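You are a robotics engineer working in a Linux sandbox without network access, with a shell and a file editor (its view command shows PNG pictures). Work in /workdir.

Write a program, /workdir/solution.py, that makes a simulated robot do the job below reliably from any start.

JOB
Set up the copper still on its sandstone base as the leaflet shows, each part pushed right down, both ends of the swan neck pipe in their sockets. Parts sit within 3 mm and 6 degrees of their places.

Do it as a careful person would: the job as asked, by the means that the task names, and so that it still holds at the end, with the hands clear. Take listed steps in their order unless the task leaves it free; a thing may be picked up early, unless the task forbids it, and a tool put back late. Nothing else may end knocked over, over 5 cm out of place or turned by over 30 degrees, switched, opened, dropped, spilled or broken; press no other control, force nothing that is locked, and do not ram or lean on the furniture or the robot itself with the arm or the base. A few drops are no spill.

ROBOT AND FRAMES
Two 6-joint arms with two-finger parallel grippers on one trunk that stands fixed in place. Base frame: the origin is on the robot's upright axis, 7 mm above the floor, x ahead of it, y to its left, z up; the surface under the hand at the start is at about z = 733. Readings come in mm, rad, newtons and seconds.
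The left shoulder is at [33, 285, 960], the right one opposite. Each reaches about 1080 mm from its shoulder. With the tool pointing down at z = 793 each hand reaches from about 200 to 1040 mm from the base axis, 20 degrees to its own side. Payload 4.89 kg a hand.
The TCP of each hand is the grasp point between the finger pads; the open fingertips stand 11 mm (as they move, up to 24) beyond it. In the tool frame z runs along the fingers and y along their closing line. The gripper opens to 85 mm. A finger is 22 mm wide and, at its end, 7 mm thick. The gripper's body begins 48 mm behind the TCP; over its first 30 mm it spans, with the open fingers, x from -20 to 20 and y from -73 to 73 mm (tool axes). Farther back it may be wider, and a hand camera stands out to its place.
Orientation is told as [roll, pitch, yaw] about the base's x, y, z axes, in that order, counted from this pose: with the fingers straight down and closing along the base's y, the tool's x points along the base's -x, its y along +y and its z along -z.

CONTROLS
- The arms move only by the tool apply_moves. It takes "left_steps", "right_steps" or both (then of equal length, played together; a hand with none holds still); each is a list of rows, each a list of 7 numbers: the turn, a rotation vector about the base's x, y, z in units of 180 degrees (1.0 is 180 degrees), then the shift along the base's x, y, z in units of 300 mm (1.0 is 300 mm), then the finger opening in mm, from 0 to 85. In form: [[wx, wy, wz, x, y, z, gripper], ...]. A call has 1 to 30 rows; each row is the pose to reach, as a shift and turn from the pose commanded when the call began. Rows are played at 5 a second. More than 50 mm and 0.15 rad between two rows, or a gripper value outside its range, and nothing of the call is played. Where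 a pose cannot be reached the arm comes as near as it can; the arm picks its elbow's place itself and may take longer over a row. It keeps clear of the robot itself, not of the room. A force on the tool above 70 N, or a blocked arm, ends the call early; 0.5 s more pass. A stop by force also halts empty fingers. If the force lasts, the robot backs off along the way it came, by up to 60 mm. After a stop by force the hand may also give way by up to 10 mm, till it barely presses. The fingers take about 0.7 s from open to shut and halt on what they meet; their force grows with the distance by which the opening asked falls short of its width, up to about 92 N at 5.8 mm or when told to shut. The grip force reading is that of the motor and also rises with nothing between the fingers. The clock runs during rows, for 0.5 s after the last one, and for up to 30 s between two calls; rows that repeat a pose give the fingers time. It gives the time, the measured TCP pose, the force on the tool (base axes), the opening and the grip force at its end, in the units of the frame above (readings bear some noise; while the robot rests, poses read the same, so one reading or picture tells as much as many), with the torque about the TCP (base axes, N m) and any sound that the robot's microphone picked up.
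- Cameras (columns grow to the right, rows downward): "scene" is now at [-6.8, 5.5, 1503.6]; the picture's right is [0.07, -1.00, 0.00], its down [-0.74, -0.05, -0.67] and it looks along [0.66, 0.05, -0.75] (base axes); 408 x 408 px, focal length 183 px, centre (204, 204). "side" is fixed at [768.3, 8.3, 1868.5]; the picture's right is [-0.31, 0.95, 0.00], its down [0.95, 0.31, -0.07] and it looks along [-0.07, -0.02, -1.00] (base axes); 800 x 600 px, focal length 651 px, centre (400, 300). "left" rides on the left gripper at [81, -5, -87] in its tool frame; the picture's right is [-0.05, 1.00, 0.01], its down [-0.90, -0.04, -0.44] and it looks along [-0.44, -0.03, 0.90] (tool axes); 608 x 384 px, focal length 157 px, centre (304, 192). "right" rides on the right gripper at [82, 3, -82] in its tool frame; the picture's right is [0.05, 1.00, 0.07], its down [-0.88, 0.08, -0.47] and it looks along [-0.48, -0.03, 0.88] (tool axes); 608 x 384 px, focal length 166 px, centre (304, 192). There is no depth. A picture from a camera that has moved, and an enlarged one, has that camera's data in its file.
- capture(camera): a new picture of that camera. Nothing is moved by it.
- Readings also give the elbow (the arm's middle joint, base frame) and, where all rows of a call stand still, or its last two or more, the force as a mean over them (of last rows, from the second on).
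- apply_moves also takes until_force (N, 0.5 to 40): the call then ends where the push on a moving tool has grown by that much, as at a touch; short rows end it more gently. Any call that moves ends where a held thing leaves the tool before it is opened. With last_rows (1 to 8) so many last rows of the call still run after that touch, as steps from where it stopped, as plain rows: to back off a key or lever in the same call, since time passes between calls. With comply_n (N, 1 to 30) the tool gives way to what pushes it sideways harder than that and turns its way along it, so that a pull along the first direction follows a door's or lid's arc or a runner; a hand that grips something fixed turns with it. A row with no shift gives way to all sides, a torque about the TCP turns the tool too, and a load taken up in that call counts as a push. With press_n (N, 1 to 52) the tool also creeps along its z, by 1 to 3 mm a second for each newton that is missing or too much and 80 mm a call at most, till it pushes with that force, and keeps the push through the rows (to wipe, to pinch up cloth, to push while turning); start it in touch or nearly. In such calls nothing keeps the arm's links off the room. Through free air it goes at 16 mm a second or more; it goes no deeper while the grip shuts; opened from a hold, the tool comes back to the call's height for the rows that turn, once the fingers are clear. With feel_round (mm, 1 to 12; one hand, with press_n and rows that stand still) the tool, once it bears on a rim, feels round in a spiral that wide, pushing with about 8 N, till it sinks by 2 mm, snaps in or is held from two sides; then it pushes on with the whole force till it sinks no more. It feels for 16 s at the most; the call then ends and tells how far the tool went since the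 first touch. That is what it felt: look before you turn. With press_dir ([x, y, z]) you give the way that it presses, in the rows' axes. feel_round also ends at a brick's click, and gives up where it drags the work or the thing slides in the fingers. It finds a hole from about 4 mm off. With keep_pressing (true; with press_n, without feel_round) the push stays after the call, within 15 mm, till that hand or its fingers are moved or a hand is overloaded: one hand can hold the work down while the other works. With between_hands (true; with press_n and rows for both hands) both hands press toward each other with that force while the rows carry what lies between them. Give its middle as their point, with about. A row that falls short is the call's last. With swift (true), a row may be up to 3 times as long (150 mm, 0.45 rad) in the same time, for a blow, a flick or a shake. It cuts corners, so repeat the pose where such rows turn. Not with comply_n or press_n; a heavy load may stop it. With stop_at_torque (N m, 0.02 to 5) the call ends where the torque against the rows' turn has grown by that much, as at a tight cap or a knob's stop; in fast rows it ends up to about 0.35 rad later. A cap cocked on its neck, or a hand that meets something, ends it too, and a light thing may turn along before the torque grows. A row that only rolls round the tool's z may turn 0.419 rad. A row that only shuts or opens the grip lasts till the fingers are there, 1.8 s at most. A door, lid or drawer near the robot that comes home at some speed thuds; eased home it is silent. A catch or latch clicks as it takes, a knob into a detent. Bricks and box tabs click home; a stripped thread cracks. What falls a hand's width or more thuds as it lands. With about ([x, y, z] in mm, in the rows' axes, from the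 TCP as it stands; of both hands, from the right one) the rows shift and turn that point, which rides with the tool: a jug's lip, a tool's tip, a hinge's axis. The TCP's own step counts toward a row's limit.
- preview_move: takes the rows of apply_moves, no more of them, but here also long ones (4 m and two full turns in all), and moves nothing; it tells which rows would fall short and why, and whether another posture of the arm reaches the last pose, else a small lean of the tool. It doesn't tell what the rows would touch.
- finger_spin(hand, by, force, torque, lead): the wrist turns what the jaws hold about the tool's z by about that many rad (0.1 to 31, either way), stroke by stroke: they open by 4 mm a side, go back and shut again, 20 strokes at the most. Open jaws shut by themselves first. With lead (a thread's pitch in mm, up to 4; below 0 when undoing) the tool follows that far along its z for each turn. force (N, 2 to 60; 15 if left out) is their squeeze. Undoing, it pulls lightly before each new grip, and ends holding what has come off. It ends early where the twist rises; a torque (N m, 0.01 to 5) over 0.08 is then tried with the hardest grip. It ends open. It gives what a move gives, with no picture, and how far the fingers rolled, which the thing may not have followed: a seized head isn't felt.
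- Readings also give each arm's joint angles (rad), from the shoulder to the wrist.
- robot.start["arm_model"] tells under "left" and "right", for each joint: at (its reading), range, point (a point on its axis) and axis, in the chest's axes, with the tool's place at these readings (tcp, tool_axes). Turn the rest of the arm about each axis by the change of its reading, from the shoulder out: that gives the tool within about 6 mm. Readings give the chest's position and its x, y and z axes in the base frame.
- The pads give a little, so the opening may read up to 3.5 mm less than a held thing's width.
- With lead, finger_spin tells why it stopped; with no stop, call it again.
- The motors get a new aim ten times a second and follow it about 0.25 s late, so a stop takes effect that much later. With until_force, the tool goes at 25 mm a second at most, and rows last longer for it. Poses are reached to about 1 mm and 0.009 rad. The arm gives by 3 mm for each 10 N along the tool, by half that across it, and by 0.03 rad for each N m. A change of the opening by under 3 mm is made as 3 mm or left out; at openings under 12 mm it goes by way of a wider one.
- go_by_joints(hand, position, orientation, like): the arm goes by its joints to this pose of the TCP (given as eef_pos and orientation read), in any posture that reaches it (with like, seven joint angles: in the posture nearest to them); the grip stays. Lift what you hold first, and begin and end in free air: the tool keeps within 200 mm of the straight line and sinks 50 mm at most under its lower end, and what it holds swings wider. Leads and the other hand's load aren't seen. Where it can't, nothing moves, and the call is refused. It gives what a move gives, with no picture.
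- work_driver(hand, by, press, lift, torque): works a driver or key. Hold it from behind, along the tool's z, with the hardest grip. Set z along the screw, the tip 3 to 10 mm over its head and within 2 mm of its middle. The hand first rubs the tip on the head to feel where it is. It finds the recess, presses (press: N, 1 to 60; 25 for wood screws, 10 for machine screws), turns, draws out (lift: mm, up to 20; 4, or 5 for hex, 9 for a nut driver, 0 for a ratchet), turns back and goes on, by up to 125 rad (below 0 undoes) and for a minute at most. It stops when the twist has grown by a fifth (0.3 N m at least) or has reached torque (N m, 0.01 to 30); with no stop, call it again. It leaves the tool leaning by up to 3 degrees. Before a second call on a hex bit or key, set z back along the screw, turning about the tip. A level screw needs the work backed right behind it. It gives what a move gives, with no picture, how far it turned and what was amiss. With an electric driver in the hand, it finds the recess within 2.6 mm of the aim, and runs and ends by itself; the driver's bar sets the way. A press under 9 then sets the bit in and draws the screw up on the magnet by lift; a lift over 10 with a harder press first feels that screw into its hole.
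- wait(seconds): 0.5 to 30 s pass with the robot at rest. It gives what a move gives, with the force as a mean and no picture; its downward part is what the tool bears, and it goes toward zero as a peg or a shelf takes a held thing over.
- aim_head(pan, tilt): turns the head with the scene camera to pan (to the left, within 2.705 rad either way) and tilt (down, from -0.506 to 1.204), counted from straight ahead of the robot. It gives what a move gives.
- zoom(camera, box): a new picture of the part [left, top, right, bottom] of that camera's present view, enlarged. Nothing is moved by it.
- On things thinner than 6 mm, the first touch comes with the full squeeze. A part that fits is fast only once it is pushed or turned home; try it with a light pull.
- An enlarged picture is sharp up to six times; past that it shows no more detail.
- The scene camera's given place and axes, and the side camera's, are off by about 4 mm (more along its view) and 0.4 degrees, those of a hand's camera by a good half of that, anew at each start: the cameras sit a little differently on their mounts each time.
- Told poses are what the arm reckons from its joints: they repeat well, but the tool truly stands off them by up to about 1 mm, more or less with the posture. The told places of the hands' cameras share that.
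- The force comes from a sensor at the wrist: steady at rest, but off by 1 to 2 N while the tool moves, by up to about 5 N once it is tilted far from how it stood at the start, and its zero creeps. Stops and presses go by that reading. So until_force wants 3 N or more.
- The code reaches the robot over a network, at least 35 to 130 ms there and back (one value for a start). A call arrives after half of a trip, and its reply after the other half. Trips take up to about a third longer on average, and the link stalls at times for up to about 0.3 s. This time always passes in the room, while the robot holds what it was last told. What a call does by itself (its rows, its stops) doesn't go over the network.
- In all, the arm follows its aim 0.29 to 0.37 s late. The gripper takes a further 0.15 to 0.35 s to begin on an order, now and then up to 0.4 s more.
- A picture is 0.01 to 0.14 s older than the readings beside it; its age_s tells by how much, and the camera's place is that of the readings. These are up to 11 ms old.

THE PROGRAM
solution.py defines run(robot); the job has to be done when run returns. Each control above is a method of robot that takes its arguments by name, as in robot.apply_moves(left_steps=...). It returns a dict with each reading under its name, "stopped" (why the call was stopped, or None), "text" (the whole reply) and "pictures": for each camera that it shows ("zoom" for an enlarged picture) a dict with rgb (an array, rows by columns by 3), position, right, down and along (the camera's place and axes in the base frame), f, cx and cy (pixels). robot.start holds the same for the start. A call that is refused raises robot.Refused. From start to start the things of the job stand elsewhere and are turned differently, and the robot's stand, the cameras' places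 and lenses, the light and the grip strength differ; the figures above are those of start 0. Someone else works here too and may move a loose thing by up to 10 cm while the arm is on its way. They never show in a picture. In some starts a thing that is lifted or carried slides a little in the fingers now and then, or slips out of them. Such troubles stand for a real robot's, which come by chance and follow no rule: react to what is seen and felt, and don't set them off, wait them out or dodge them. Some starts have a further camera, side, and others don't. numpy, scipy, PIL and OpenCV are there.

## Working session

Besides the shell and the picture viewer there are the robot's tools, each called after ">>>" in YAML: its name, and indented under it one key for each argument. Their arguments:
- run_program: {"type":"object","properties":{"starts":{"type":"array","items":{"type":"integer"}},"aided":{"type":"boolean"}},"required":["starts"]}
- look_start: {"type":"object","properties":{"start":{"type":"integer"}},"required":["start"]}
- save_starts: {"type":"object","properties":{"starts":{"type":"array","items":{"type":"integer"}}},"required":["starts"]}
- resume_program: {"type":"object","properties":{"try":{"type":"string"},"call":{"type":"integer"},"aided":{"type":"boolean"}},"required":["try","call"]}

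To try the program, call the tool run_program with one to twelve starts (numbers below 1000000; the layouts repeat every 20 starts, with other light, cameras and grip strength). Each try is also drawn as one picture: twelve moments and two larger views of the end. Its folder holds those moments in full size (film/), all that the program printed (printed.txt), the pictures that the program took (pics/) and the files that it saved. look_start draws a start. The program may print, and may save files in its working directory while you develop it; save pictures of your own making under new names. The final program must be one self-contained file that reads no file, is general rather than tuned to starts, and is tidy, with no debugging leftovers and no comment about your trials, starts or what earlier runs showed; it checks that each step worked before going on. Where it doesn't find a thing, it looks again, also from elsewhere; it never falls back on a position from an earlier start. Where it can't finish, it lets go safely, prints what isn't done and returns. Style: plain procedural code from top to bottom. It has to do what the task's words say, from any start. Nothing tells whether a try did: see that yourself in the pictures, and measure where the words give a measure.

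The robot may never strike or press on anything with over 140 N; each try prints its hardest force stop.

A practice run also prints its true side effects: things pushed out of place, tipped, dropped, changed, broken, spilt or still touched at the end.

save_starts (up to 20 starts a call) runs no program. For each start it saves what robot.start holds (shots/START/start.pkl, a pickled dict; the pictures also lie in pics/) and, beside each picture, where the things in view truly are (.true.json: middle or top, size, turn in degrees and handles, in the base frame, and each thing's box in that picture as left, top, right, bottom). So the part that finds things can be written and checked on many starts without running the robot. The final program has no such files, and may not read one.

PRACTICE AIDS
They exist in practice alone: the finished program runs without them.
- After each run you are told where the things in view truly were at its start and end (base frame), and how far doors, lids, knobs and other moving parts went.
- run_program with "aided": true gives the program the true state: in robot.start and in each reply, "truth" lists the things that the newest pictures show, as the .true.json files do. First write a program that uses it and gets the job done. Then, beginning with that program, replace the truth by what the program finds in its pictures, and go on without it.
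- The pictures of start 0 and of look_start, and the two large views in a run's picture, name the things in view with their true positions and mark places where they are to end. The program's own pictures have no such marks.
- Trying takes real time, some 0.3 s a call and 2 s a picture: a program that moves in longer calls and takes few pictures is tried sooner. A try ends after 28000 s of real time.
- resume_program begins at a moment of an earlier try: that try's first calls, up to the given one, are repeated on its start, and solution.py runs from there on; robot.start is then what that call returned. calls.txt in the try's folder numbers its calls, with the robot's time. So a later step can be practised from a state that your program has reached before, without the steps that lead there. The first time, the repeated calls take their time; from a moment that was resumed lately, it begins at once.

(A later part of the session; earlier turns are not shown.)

```bash
cd /workdir; ls -R runs/002_start0; cut -c1-420 runs/002_start0/printed.txt | head -60 | grep -v '^left_\|^right_'; cat runs/002_start0/calls.txt | cut -c1-150
```

```text
runs/002_start0:
calls.txt
film
film.png
leaf.png
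pics
printed.txt
solution.py

runs/002_start0/film:
00_0s.png
01_0s.png
02_0s.png
03_0s.png
04_0s.png
05_0s.png
06_3s.png
07_3s.png
08_3s.png
09_3s.png
10_3s.png
11_3s.png

runs/002_start0/pics:
000_left.json
000_left.png
000_right.json
000_right.png
000_scene.json
000_scene.png
000_side.json
000_side.png
001_zoom.json
001_zoom.png
002_zoom.json
002_zoom.png
003_zoom.json
003_zoom.png
004_zoom.json
004_zoom.png
005_zoom.json
005_zoom.png
006_zoom.json
006_zoom.png
007_zoom.json
007_zoom.png
008_zoom.json
008_zoom.png
009_zoom.json
009_zoom.png
010_zoom.json
010_zoom.png
011_zoom.json
011_zoom.png
012_zoom.json
012_zoom.png
016_left.json
016_left.png
[{'name': 'sandstone still base', 'centre': [615.0, 51.0, 791.0], 'size': [266.0, 148.0, 116.0], 'yaw': 13.0, 'tilt': 0, 'foot_top_z': [733.0, 849.0]}, {'name': 'brass spirit burner', 'centre': [683.0, 312.0, 753.0], 'size': [37.0, 37.0, 39.0], 'yaw': -31.0, 'tilt': 0, 'foot_top_z': [733.0, 772.0]}, {'name': 'iron stove drum', 'centre': [677.0, -326.0, 761.0], 'size': [59.0, 59.0, 55.0], 'yaw': 131.0, 'tilt': 0, 'foo
6.80 times; it has an f, cx and cy of its own
{'position': array([  -6.8,    5.5, 1503.6]), 'right': array([ 0.069 , -0.9976,  0.    ]), 'down': array([-0.7444, -0.0515, -0.6657]), 'along': array([ 0.6641,  0.0459, -0.7462]), 'f': 1245.0, 'cx': 299.2, 'cy': 584.8, 'age_s': 0.041} (408, 408, 3)
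sandstone still base 10.20 times; it has an f, cx and cy of its own
{'position': array([  -6.8,    5.5, 1503.6]), 'right': array([ 0.069 , -0.9976,  0.    ]), 'down': array([-0.7444, -0.0515, -0.6657]), 'along': array([ 0.6642,  0.0459, -0.7462]), 'f': 1867.5, 'cx': 214.2, 'cy': 193.8, 'age_s': 0.038} (408, 408, 3)
brass spirit burner 10.20 times; it has an f, cx and cy of its own
{'position': array([  -6.8,    5.5, 1503.6]), 'right': array([ 0.069 , -0.9976,  0.    ]), 'down': array([-0.7444, -0.0515, -0.6657]), 'along': array([ 0.6641,  0.0459, -0.7462]), 'f': 1867.5, 'cx': 673.2, 'cy': 265.2, 'age_s': 0.044} (408, 408, 3)
iron stove drum 10.20 times; it has an f, cx and cy of its own
{'position': array([  -6.8,    5.5, 1503.6]), 'right': array([ 0.069 , -0.9976,  0.    ]), 'down': array([-0.7444, -0.0515, -0.6657]), 'along': array([ 0.6641,  0.0459, -0.7462]), 'f': 1867.5, 'cx': -499.8, 'cy': 204.0, 'age_s': 0.028} (408, 408, 3)
copper still pot 10.20 times; it has an f, cx and cy of its own
{'position': array([  -6.8,    5.5, 1503.6]), 'right': array([ 0.069 , -0.9976,  0.    ]), 'down': array([-0.7444, -0.0515, -0.6657]), 'along': array([ 0.6641,  0.0459, -0.7462]), 'f': 1867.5, 'cx': 765.0, 'cy': 0.0, 'age_s': 0.045} (408, 408, 3)
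brass herb column 10.20 times; it has an f, cx and cy of its own
{'position': array([  -6.8,    5.5, 1503.6]), 'right': array([ 0.069 , -0.9976,  0.    ]), 'down': array([-0.7444, -0.0515, -0.6657]), 'along': array([ 0.6641,  0.0459, -0.7462]), 'f': 1867.5, 'cx': 591.6, 'cy': 448.8, 'age_s': 0.018} (408, 408, 3)
copper onion dome 10.20 times; it has an f, cx and cy of its own
{'position': array([  -6.8,    5.5, 1503.6]), 'right': array([ 0.069 , -0.9976,  0.    ]), 'down': array([-0.7444, -0.0515, -0.6657]), 'along': array([ 0.6641,  0.0459, -0.7462]), 'f': 1867.5, 'cx': -428.4, 'cy': 306.0, 'age_s': 0.035} (408, 408, 3)
blue scent flask 10.20 times; it has an f, cx and cy of its own
{'position': array([  -6.8,    5.5, 1503.6]), 'right': array([ 0.069 , -0.9976,  0.    ]), 'down': array([-0.7444, -0.0515, -0.6657]), 'along': array([ 0.6641,  0.0459, -0.7462]), 'f': 1867.5, 'cx': 306.0, 'cy': 448.8, 'age_s': 0.018} (408, 408, 3)
iron ring bracket 10.20 times; it has an f, cx and cy of its own
{'position': array([  -6.8,    5.5, 1503.6]), 'right': array([ 0.069 , -0.9976,  0.    ]), 'down': array([-0.7444, -0.0515, -0.6657]), 'along': array([ 0.6641,  0.0459, -0.7462]), 'f': 1867.5, 'cx': -255.0, 'cy': 183.6, 'age_s': 0.035} (408, 408, 3)
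copper cooler drum 10.20 times; it has an f, cx and cy of its own
{'position': array([  -6.8,    5.5, 1503.6]), 'right': array([ 0.069 , -0.9976,  0.    ]), 'down': array([-0.7444, -0.0515, -0.6657]), 'along': array([ 0.6641,  0.0459, -0.7462]), 'f': 1867.5, 'cx': -122.4, 'cy': 448.8, 'age_s': 0.018} (408, 408, 3)
copper swan neck pipe 10.20 times; it has an f, cx and cy of its own
{'position': array([  -6.8,    5.5, 1503.6]), 'right': array([ 0.069 , -0.9976,  0.    ]), 'down': array([-0.7444, -0.0515, -0.6657]), 'along': array([ 0.6641,  0.0459, -0.7462]), 'f': 1867.5, 'cx': -448.8, 'cy': 469.2, 'age_s': 0.035} (408, 408, 3)
1.92 times; it has an f, cx and cy of its own
{'position': array([ 445.3,  187.8, 1083.8]), 'right': array([ 0.0447,  0.9989, -0.0113]), 'down': array([ 0.8958, -0.0351,  0.443 ]), 'along': array([ 0.4421, -0.0299, -0.8965]), 'f': 301.4, 'cx': 330.9, 'cy': 176.6, 'age_s': 0.037} (384, 608, 3)
time_s: 1.5
left joints allow a turn about the tool's z of: [3.142, -2.793]
chest position: [0.0, 0.0, 960.0]
chest axes: [[1.0, 0.0, -0.0001], [0.0, 1.0, 0.0], [0.0001, 0.0, 1.0]]
head pan, tilt: [0.07, 0.843] dict_keys(['stopped', 'text', 'time_s', 'left_eef_pos', 'left_orientation', 'left_force', 'left_moment', 'left_width', 'left_gripper_force', 'left_joint angles', 'left_elbow', 'right_eef_pos', 'right_orientation', 'right_force', 'right_moment', 'right_width', 'right_gripper_force', 'right_joint angles', 'right_elbow', "left joints allow a turn about the tool's z of", 'chest position', 'c
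{'stopped': None, 'text': 'left hand would fall short: row 2 (row 2: joint 3 at its end (1 is at the shoulder); short by 548.0 mm and 0.0 rad; no clear posture reaches the last pose from here)', 'left hand would fall short': 'row 2 (row 2: joint 3 at its end (1 is at the shoulder); short by 548.0 mm and 0.0 rad; no clear posture reaches the last pose from here)', 'truth': [{'name': 'sandstone still base', 'centre': [
time_s: 2.7
1 0.1 s zoom
2 0.2 s zoom
3 0.2 s zoom
4 0.3 s zoom
5 0.3 s zoom
6 0.4 s zoom
7 0.4 s zoom
8 0.5 s zoom
9 0.5 s zoom
10 0.6 s zoom
11 0.6 s zoom
12 0.7 s zoom
13 1.5 s apply_moves
14 1.5 s preview_move
15 2.7 s aim_head
16 2.8 s capture
```

View /workdir/runs/002_start0/leaf.png

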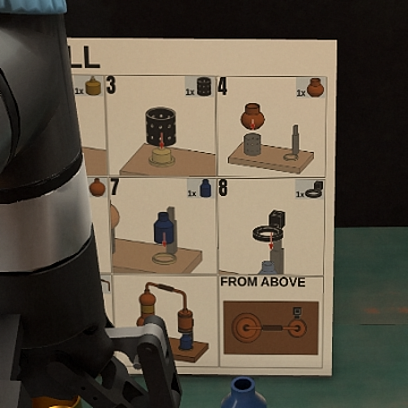

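```bash
cd /workdir; cat > mont.py <<'E'
import sys
from PIL import Image, ImageDraw
def mont(files,cols,out,w=None,label=True):
    ims=[Image.open(f).convert('RGB') if isinstance(f,str) else Image.fromarray(f) for f in files]
    if w: ims=[i.resize((w,int(i.height*w/i.width)),Image.LANCZOS) for i in ims]
    W=max(i.width for i in ims);H=max(i.height for i in ims)
    M=Image.new('RGB',(W*cols,H*((len(ims)+cols-1)//cols)))
    for k,i in enumerate(ims):
        if label and isinstance(files[k],str): ImageDraw.Draw(i).text((2,2),'/'.join(files[k].split('/')[-3:]).replace('/pics',''),fill=(255,255,0))
        M.paste(i,((k%cols)*W,(k//cols)*H))
    M.save(out)
if __name__=='__main__':
    mont(sys.argv[3:],int(sys.argv[1]),'/tmp/a.png',int(sys.argv[2]))
E
python3 mont.py 4 0 runs/002_start0/pics/00[2-9]_zoom.png runs/002_start0/pics/01[01]_zoom.png
```

```text
(no output)
```

View /tmp/a.png

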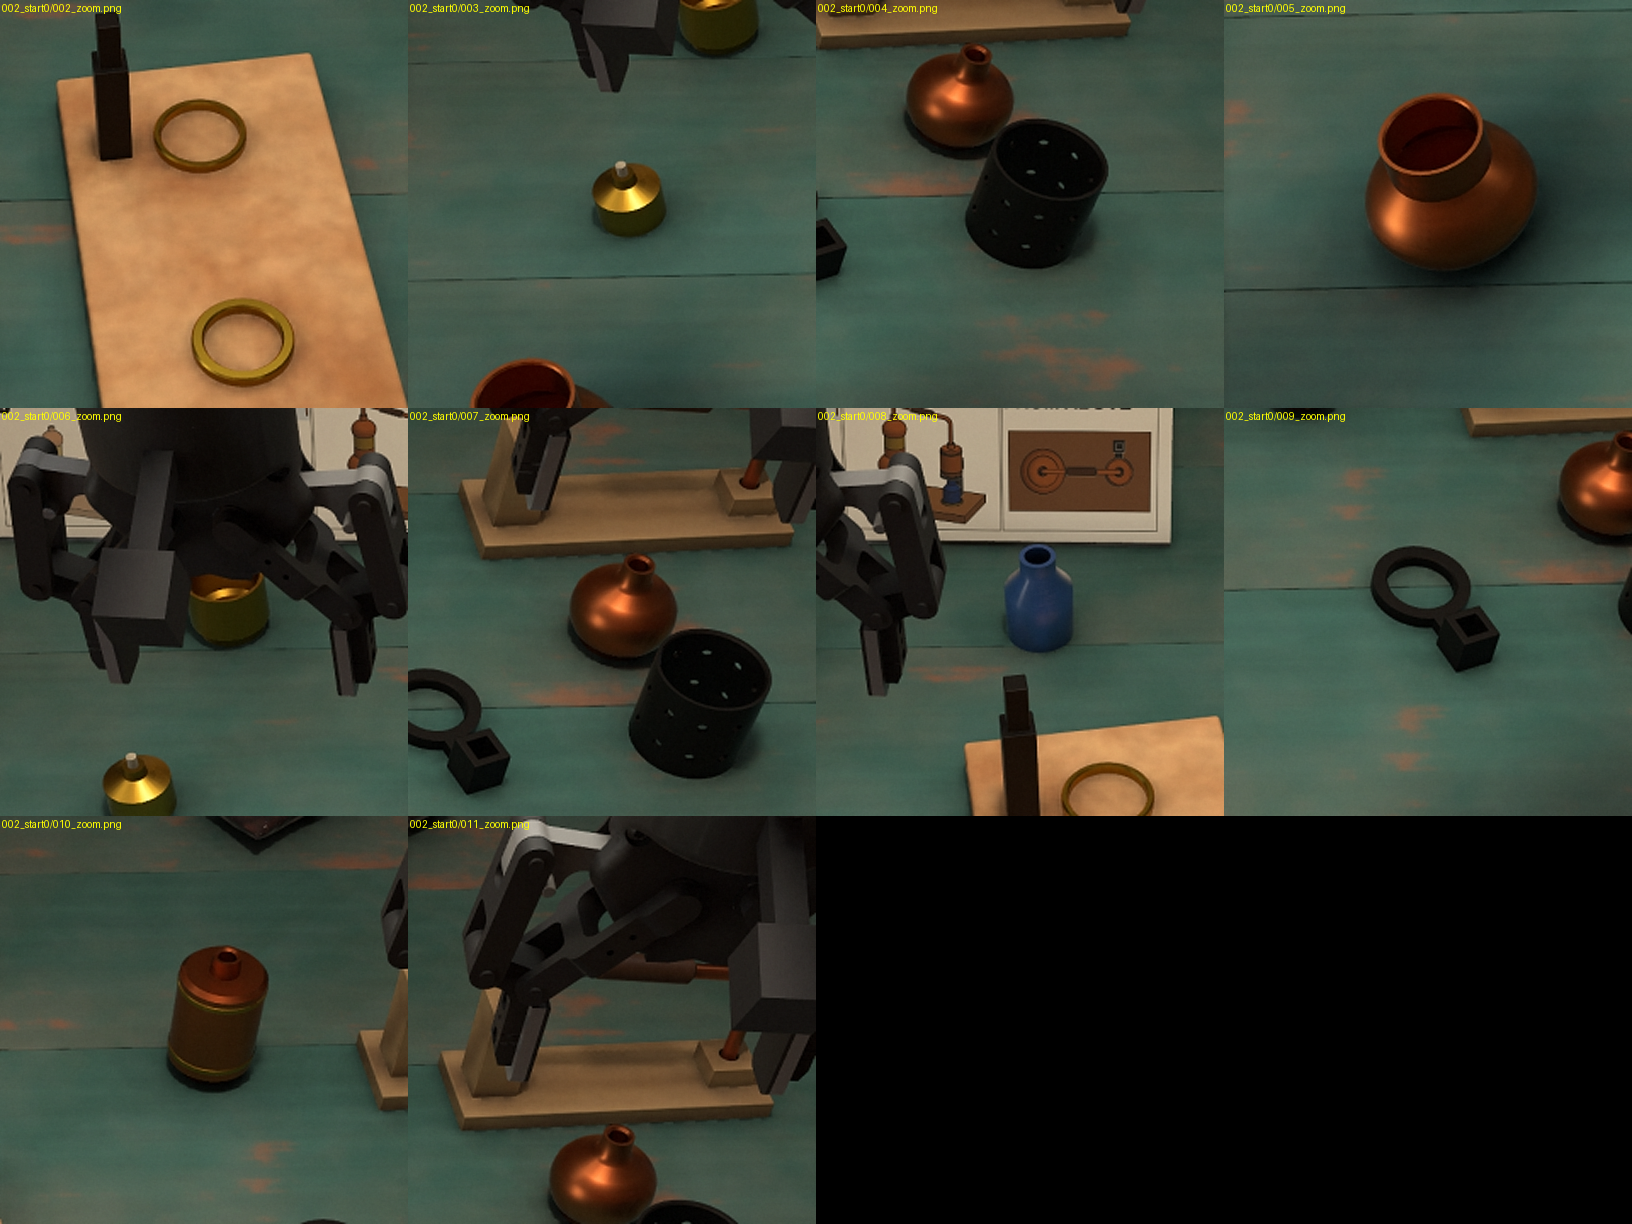

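```bash
cd /workdir; cat > solution.py <<'E'
import numpy as np, time
from PIL import Image
def run(robot):
    s=robot.start
    for b in ([470,330,770,555],[560,335,680,425],[640,350,760,440],[580,400,700,490],[500,390,620,480],[470,430,590,520],[520,460,640,550]):
        r=robot.zoom(camera='side',box=b)
E
```

```text
(no output)
```

>>> run_program:
  starts: [1]
  aided: true

```text
start 1: the program ran to its end; ended at 1 s after 7 calls; force stops 0; side effects: none; picture: runs/003_start1/film.png
truly, at the start (base frame, mm): sandstone still base middle [635.0, -2.0, 800.0], turned -76.0 degrees; brass spirit burner middle [554.0, -371.0, 763.0], turned -168.0 degrees; iron stove drum middle [561.0, 223.0, 771.0], turned -82.0 degrees; copper still pot middle [570.0, 414.0, 779.0], turned -95.0 degrees; brass herb column middle [780.0, 122.0, 763.0], turned -11.0 degrees; copper onion dome middle [843.0, -27.0, 772.0], turned 35.0 degrees; blue scent flask middle [478.0, 232.0, 773.0], turned -130.0 degrees; iron ring bracket middle [560.0, -249.0, 756.0], turned 87.0 degrees; copper cooler drum middle [510.0, -98.0, 785.0], turned -2.0 degrees; copper swan neck pipe middle [670.0, -301.0, 803.0], turned -103.0 degrees; pipe holder middle [670.0, -301.0, 781.0], turned -103.0 degrees
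truly, at the end (base frame, mm): sandstone still base middle [635.0, -2.0, 800.0], turned -76.0 degrees; brass spirit burner middle [554.0, -371.0, 763.0], turned -168.0 degrees; iron stove drum middle [561.0, 223.0, 771.0], turned -82.0 degrees; copper still pot middle [570.0, 414.0, 779.0], turned -95.0 degrees; brass herb column middle [780.0, 122.0, 763.0], turned -11.0 degrees; copper onion dome middle [843.0, -27.0, 772.0], turned 35.0 degrees; blue scent flask middle [478.0, 232.0, 773.0], turned -130.0 degrees; iron ring bracket middle [560.0, -249.0, 756.0], turned 87.0 degrees; copper cooler drum middle [510.0, -98.0, 785.0], turned -2.0 degrees; copper swan neck pipe middle [670.0, -301.0, 803.0], turned -103.0 degrees; pipe holder middle [670.0, -301.0, 781.0], turned -103.0 degrees
```

```bash
cd /workdir; python3 -c "
import cv2,json,glob,numpy as np
d=sorted(glob.glob('runs/*_start1'))[-1]
src=np.float32([[758,384],[556,554],[472,461],[632,336]])
dst=np.float32([[0,0],[1600,0],[1600,1100],[0,1100]])
H=cv2.getPerspectiveTransform(src,dst)
c=json.load(open(d+'/pics/000_side.json'))
out=np.zeros((1100,1600,3),np.uint8)
for f in sorted(glob.glob(d+'/pics/*zoom.png')):
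    z=json.load(open(f[:-4]+'.json'));k=c['f']/z['f']
    A=np.array([[k,0,c['cx']-k*z['cx']],[0,k,c['cy']-k*z['cy']],[0,0,1]])
    im=cv2.imread(f)
    w=cv2.warpPerspective(im,H@A,(1600,1100));m=cv2.warpPerspective(np.full(im.shape[:2],255,np.uint8),H@A,(1600,1100))==255
    out[m]=w[m]
cv2.imwrite('/tmp/a.png',out)
"
```

```text
(no output)
```

View /tmp/a.png

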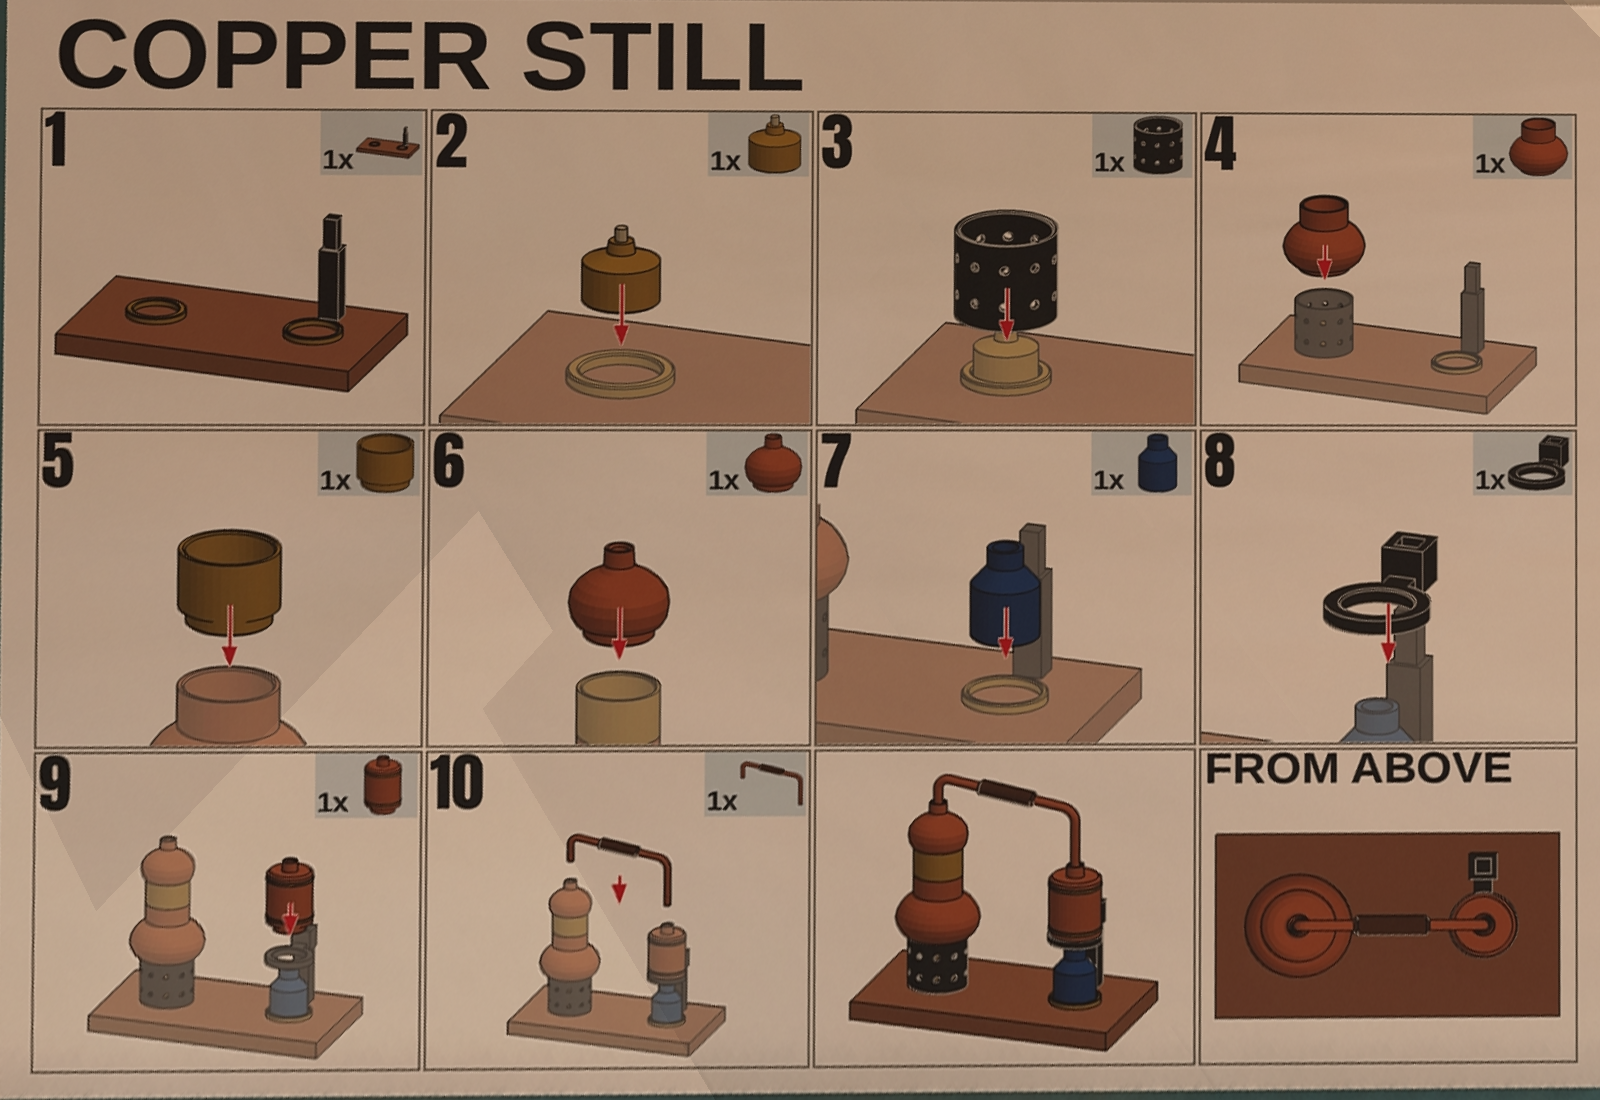

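```bash
cd /workdir; cat > lib0.py <<'E'
import numpy as np, time, json, pickle
from PIL import Image
from scipy.spatial.transform import Rotation as Rot
DOWN=np.diag([-1.,1,-1])
S={}
LOG=[]
def Rz(a): return Rot.from_rotvec([0,0,a]).as_matrix()
def Ry(a): return Rot.from_rotvec([0,a,0]).as_matrix()
def Rx(a): return Rot.from_rotvec([a,0,0]).as_matrix()
def pose(h):
    r=S['r']; return np.array(r[h+'_eef_pos']),Rot.from_euler('xyz',r[h+'_orientation']).as_matrix()@DOWN
def proj(p,X):
    d=np.array(X)-np.array(p['position'])
    z=d@np.array(p['along'])
    return np.stack([p['cx']+p['f']*(d@np.array(p['right']))/z, p['cy']+p['f']*(d@np.array(p['down']))/z],-1)
def init(robot):
    S['robot']=robot;S['r']=robot.start;S['g']={'left':85,'right':85};S['cam']={}
    for h in('left','right'):
        p=robot.start['pictures'].get(h) or robot.capture(camera=h)['pictures'][h];P,R=pose(h)
        S['cam'][h]=dict(position=R.T@(p['position']-P),right=R.T@p['right'],down=R.T@p['down'],along=R.T@p['along'],f=p['f'],cx=p['cx'],cy=p['cy'])
def cam(h):
    c=dict(S['cam'][h]);P,R=pose(h)
    for k in('right','down','along'): c[k]=R@c[k]
    c['position']=P+R@c['position'];return c
def move(h,p=None,R=None,g=None,step=45,hold=0,say=True,**kw):
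    P0,R0=pose(h)
    p=P0 if p is None else np.array(p,float);R=R0 if R is None else R
    if g is not None:S['g'][h]=g
    w=Rot.from_matrix(R@R0.T).as_rotvec();d=p-P0
    n=int(max(1,np.ceil(np.linalg.norm(d)/step),np.ceil(np.linalg.norm(w)/0.14)))
    rows=[[*(w*k/n/np.pi),*(d*k/n/300),S['g'][h]] for k in range(1,n+1)]
    rows+=[rows[-1]]*hold
    r=S['robot'].apply_moves(**{h+'_steps':[[float(x) for x in q] for q in rows[:30]]},**kw);S['r']=r
    P1,R1=pose(h)
    if say: print('move',h,r['time_s'],p.round(1),'err',(P1-p).round(1),Rot.from_matrix(R1@R.T).as_rotvec().round(3),'F',r[h+'_force'],'w',r[h+'_width'],r[h+'_gripper_force'],r['stopped'])
    return r
def zoom(h,X,rad,tag=''):
    c=cam(h);u,v=proj(c,X);z=(np.array(X)-c['position'])@c['along']
    b=max(32,c['f']*rad/z);a=b*608/384
    box=[int(max(0,u-a)),int(max(0,v-b)),int(min(608,u+a)),int(min(384,v+b))]
    p=S['robot'].zoom(camera=h,box=box)['pictures']['zoom']
    LOG.append(dict(p,tag=tag,hand=h,poses={k:pose(k) for k in('left','right')},widths={k:S['r'][k+'_width'] for k in('left','right')}))
    return p
def save(): pickle.dump(LOG,open('log.pkl','wb'))
E
cat > ex1.py <<'E'
def look_level(h,X,dirn,dist,up=0):
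    """put camera of hand h at X-dist*dirn looking along dirn, camera on top"""
    c=S['cam'][h];dirn=np.array(dirn,float);dirn/=np.linalg.norm(dirn)
    right=np.cross(dirn,[0,0,1]);right/=np.linalg.norm(right);down=np.cross(dirn,right)
    R=np.c_[right,down,dirn]@np.c_[c['right'],c['down'],c['along']].T
    R=Rot.from_matrix(R).as_matrix()
    return np.array(X)-dist*dirn-R@c['position'],R
def run(robot):
    init(robot)
    T={t['name'].split()[-1] if 'drum' not in t['name'] else t['name'].split()[1]:t for t in robot.start['truth']}
    z0=T['base']['foot_top_z'][0]
    show=np.array([620,0,1050.])
    gz=dict(burner=20,pot=76,column=32,flask=35,stove=50,dome=36,cooler=66,bracket=22,pipe=108)
    for h,o,names,d in(('left','right',['burner','pot','column','flask'],[0.5,1,0]),('right','left',['stove','dome','cooler','bracket','pipe'],[0.5,-1,0])):
        move(h,[550,300 if h=='left' else -300,1050],DOWN)
        move(o,[550,300 if o=='left' else -300,1050],DOWN)
        P,R=look_level(o,show-[0,0,30],d,290)
        move(o,P,R)
        for n in names:
            t=T[n];c=np.array(t['centre']);R=DOWN
            if n=='pipe':R=Rz(np.radians(t['yaw']))@DOWN
            if n=='bracket':
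                a=np.radians(t['yaw']);R=Rz(a-np.pi/2)@DOWN;c=c+Rz(a)@[0,31,0]
            move(h,[c[0],c[1],1000],R,85)
            move(h,[c[0],c[1],z0+gz[n]+70],R)
            zoom(h,c,70,n+'_above')
            move(h,[c[0],c[1],z0+gz[n]],R,step=20)
            zoom(h,c,70,n+'_at')
            move(h,g=0)
            zoom(h,c,70,n+'_shut')
            move(h,[c[0],c[1],z0+gz[n]+70],R,step=15)
            move(h,[c[0],c[1],1050],R)
            a=np.arctan2(d[1],d[0])
            move(h,show,Rz(a)@DOWN)
            zoom(o,show-[0,0,30],70,n+'_side')
            zoom(h,show-[0,0,20],70,n+'_held')
            if n in('pipe','bracket'):
                move(h,show,Rz(a+np.pi/2)@DOWN)
                zoom(o,show-[0,0,30],80,n+'_side2')
            move(h,[c[0],c[1],1050],R)
            move(h,[c[0],c[1],z0+gz[n]+25],R)
            r=move(h,[c[0],c[1],z0+gz[n]-4],R,step=4,until_force=5)
            if n=='burner':print(r['text'])
            move(h,g=85)
            move(h,[c[0],c[1],1000],R)
            save()
E
cat lib0.py ex1.py > solution.py
```

```text
(no output)
```

>>> run_program:
  starts: [0]
  aided: true

```text
start 0: the program ran to its end; ended at 238 s after 163 calls; force stops 0; side effects: none; picture: runs/004_start0/film.png
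truly, at the start (base frame, mm): sandstone still base middle [615.0, 51.0, 791.0], turned 13.0 degrees; brass spirit burner middle [683.0, 312.0, 753.0], turned -31.0 degrees; iron stove drum middle [677.0, -326.0, 761.0], turned 131.0 degrees; copper still pot middle [496.0, 308.0, 769.0], turned -66.0 degrees; brass herb column middle [837.0, 294.0, 753.0], turned 11.0 degrees; copper onion dome middle [752.0, -299.0, 762.0], turned -13.0 degrees; blue scent flask middle [845.0, 122.0, 763.0], turned 152.0 degrees; iron ring bracket middle [670.0, -196.0, 745.0], turned 115.0 degrees; copper cooler drum middle [841.0, -130.0, 776.0], turned -4.0 degrees; copper swan neck pipe middle [851.0, -318.0, 794.0], turned -82.0 degrees
truly, at the end (base frame, mm): sandstone still base middle [615.0, 51.0, 791.0], turned 13.0 degrees; brass spirit burner middle [683.0, 313.0, 753.0], turned -31.0 degrees; iron stove drum middle [677.0, -325.0, 761.0], turned 132.0 degrees; copper still pot middle [496.0, 308.0, 769.0], turned -66.0 degrees; brass herb column middle [837.0, 294.0, 753.0], turned 12.0 degrees; copper onion dome middle [753.0, -298.0, 762.0], turned -13.0 degrees; blue scent flask middle [845.0, 122.0, 763.0], turned 152.0 degrees; iron ring bracket middle [670.0, -195.0, 745.0], turned 115.0 degrees; copper cooler drum middle [840.0, -130.0, 776.0], turned -3.0 degrees; copper swan neck pipe middle [852.0, -318.0, 794.0], turned -82.0 degrees; pipe holder middle [851.0, -318.0, 771.0], turned -82.0 degrees; bag of rose petals middle [1099.0, -484.0, 753.0], turned -62.0 degrees; bag of rose petals middle [1132.0, -191.0, 753.0], turned -49.0 degrees
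ght 201.2 [ 620.    0. 1050.] err [0.3 0.1 0.8] [ 0.003  0.004 -0.012] F [0.1, 0.0, -1.7] w 21.8 91.7 None
move right 202.9 [ 641.9 -209.1 1050. ] err [-0.4 -0.6 -1. ] [ 0.    -0.005  0.007] F [-0.1, -0.3, -2.2] w 21.8 91.9 None
move right 204.7 [ 641.9 -209.1  780. ] err [0.2 0.4 0.5] [-0.004  0.004 -0.001] F [0.0, 0.1, -1.5] w 21.8 91.5 None
move right 206.9 [ 641.9 -209.1  751. ] err [0.4 0.7 6.4] [-0.004 -0.002 -0.002] F [0.7, 0.0, -0.3] w 21.8 91.2 stopped in row 8 (right hand): the force on the tool changed by as much as was asked; the commanded pose now lies on the row's line, as far along as the tool got
move right 208.6 [ 642.3 -208.4  757.4] err [0.  0.1 0. ] [ 0.002  0.001 -0.   ] F [-0.1, 0.3, 0.1] w 85.1 0.0 None
move right 210.4 [ 641.9 -209.1 1000. ] err [-0.5 -0.3 -0.3] [-0.004 -0.002 -0.002] F [0.9, 0.0, -0.5] w 85.1 0.2 None
move right 213.8 [ 851. -318. 1000.] err [-0.1 -0.2  0.8] [ 0.006 -0.011  0.003] F [0.2, 0.5, -0.3] w 85.1 0.1 None
move right 214.9 [ 851. -318.  911.] err [0.3 0.  0.4] [-0.005  0.006  0.005] F [0.1, 0.2, 0.5] w 85.1 0.1 None
move right 216.3 [ 851. -318.  841.] err [ 0.1  0.1 -1. ] [-0.004 -0.003 -0.004] F [0.2, -0.2, 1.1] w 85.1 0.1 None
move right 218.4 [ 851.1 -317.9  840. ] err [ 0.   0.  -0.2] [0. 0. 0.] F [0.3, -0.5, 1.2] w 15.7 92.1 None
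move right 220.1 [ 851. -318.  911.] err [ 0.  -0.2  0. ] [ 0.004  0.006 -0.004] F [1.1, 0.1, -0.6] w 15.7 92.0 None
move right 221.5 [ 851. -318. 1050.] err [ 0.2  0.3 -0.3] [-0.005 -0.001  0.005] F [0.6, 0.3, -1.4] w 15.7 91.9 None
move right 223.9 [ 620.    0. 1050.] err [-0.5 -0.1  0.5] [ 0.006 -0.003 -0.005] F [0.9, -0.3, -0.6] w 15.7 91.9 None
move right 227.0 [ 620.    0. 1050.] err [0.1 0.4 0.6] [0.001 0.003 0.002] F [0.6, -0.4, -1.5] w 15.7 91.6 None
move right 230.5 [ 851. -318. 1050.] err [-0.2 -0.9  0.2] [-0.     0.002  0.   ] F [0.1, 0.3, -0.2] w 15.7 91.2 None
move right 232.1 [ 851. -318.  866.] err [ 0.3  0.  -0.4] [-0.002 -0.     0.002] F [0.0, 0.1, -0.5] w 15.7 91.4 None
move right 234.6 [ 851. -318.  837.] err [0.8 0.4 2.8] [-0.003  0.002  0.002] F [0.4, 0.0, -0.2] w 15.7 91.3 stopped in row 8 (right hand): the force on the tool changed by as much as was asked; the commanded pose now lies on the row's line, as far along as the tool got
move right 236.4 [ 851.8 -317.6  839.8] err [ 0.  -0.1 -0.1] [0. 0. 0.] F [0.1, -0.1, -0.3] w 85.1 0.0 None
move right 237.8 [ 851. -318. 1000.] err [-0.4  0.   0. ] [ 0.006 -0.004 -0.007] F [0.6, 0.3, -0.2] w 85.1 0.1 None
```

```bash
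cd /workdir; grep -E "stopped|w [0-7][0-9]" runs/004_start0/printed.txt | cut -c1-150 | awk 'NR%6==1 || /stopped/' | head -30; python3 -c "
import pickle
from mont import mont
L=pickle.load(open('runs/004_start0/log.pkl','rb'))
mont([p['rgb'] for p in L if 'side' in p['tag']],3,'/tmp/a.png')
mont([p['rgb'] for p in L if p['tag'].split('_')[1] in ('above','shut')],4,'/tmp/b.png',456)
"
```

```text
move left 13.5 [682.9 312.6 752.4] err [ 0.3 -0.3  2.7] [0. 0. 0.] F [-0.7, 0.6, 5.5] w 36.8 92.3 None
move left 27.7 [683. 312. 749.] err [0.5 0.3 6.1] [-0.004 -0.003 -0.002] F [0.8, -0.1, 0.8] w 36.8 92.2 stopped in row 8 (left hand): the force on the
stopped in row 8 (left hand): the force on the tool changed by as much as was asked; the commanded pose now lies on the row's line, as far along as th
move left 47.6 [ 496.  308. 1050.] err [ 1.  -0.7 -0.7] [ 0.     0.003 -0.002] F [0.3, 0.3, -1.0] w 48.0 88.7 None
move left 51.6 [496. 308. 805.] err [ 0.1 -0.2  3.4] [ 0.002 -0.004 -0.002] F [0.6, 0.5, 0.4] w 48.0 88.0 stopped in row 8 (left hand): the force on t
move left 69.6 [ 620.    0. 1050.] err [ 0.1 -0.6  0. ] [ 0.005 -0.005  0.001] F [0.3, 0.9, -0.8] w 47.4 86.7 None
move left 77.1 [837. 294. 761.] err [-0.2  0.   4.9] [ 0.007 -0.007 -0.002] F [0.6, 0.2, 0.8] w 47.4 86.6 stopped in row 7 (left hand): the force on t
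move left 91.9 [ 845.  122. 1050.] err [-0.7  0.1 -0.9] [-0.002  0.004 -0.002] F [0.8, -0.1, -0.8] w 41.3 87.5 None
move left 101.0 [845. 122. 764.] err [ 1.2 -0.2  4.4] [-0.     0.003  0.001] F [0.1, -0.2, 0.9] w 41.3 87.6 stopped in row 8 (left hand): the force on
move right 125.6 [ 677. -326.  853.] err [0.3 0.3 0.8] [-0.002  0.007  0.   ] F [0.6, -0.4, -1.7] w 57.6 88.2 None
move right 137.9 [ 677. -326.  779.] err [0.  0.3 4.2] [0.003 0.    0.004] F [0.8, -0.4, 0.3] w 57.6 87.2 stopped in row 8 (right hand): the force on 
move right 147.7 [ 752.  -299.3  769.3] err [-0.2 -0.1 -0.1] [ 0.002 -0.001  0.   ] F [0.1, -0.1, 0.1] w 56.3 87.9 None
move right 159.9 [ 752. -299.  765.] err [0.4 0.5 4.3] [ 0.002 -0.002  0.   ] F [0.5, -0.5, 0.3] w 56.3 88.6 stopped in row 8 (right hand): the force 
move right 179.3 [ 841. -130.  824.] err [1.1 0.1 0.8] [ 0.002 -0.    -0.003] F [0.0, 0.0, 0.0] w 51.2 88.6 None
move right 181.8 [ 841. -130.  795.] err [0.2 0.  4.2] [-0.007  0.002  0.006] F [0.7, -0.4, -0.2] w 51.2 88.5 stopped in row 8 (right hand): the force
move right 201.2 [ 620.    0. 1050.] err [0.3 0.1 0.8] [ 0.003  0.004 -0.012] F [0.1, 0.0, -1.7] w 21.8 91.7 None
move right 206.9 [ 641.9 -209.1  751. ] err [0.4 0.7 6.4] [-0.004 -0.002 -0.002] F [0.7, 0.0, -0.3] w 21.8 91.2 stopped in row 8 (right hand): the for
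move right 221.5 [ 851. -318. 1050.] err [ 0.2  0.3 -0.3] [-0.005 -0.001  0.005] F [0.6, 0.3, -1.4] w 15.7 91.9 None
move right 234.6 [ 851. -318.  837.] err [0.8 0.4 2.8] [-0.003  0.002  0.002] F [0.4, 0.0, -0.2] w 15.7 91.3 stopped in row 8 (right hand): the force 
```

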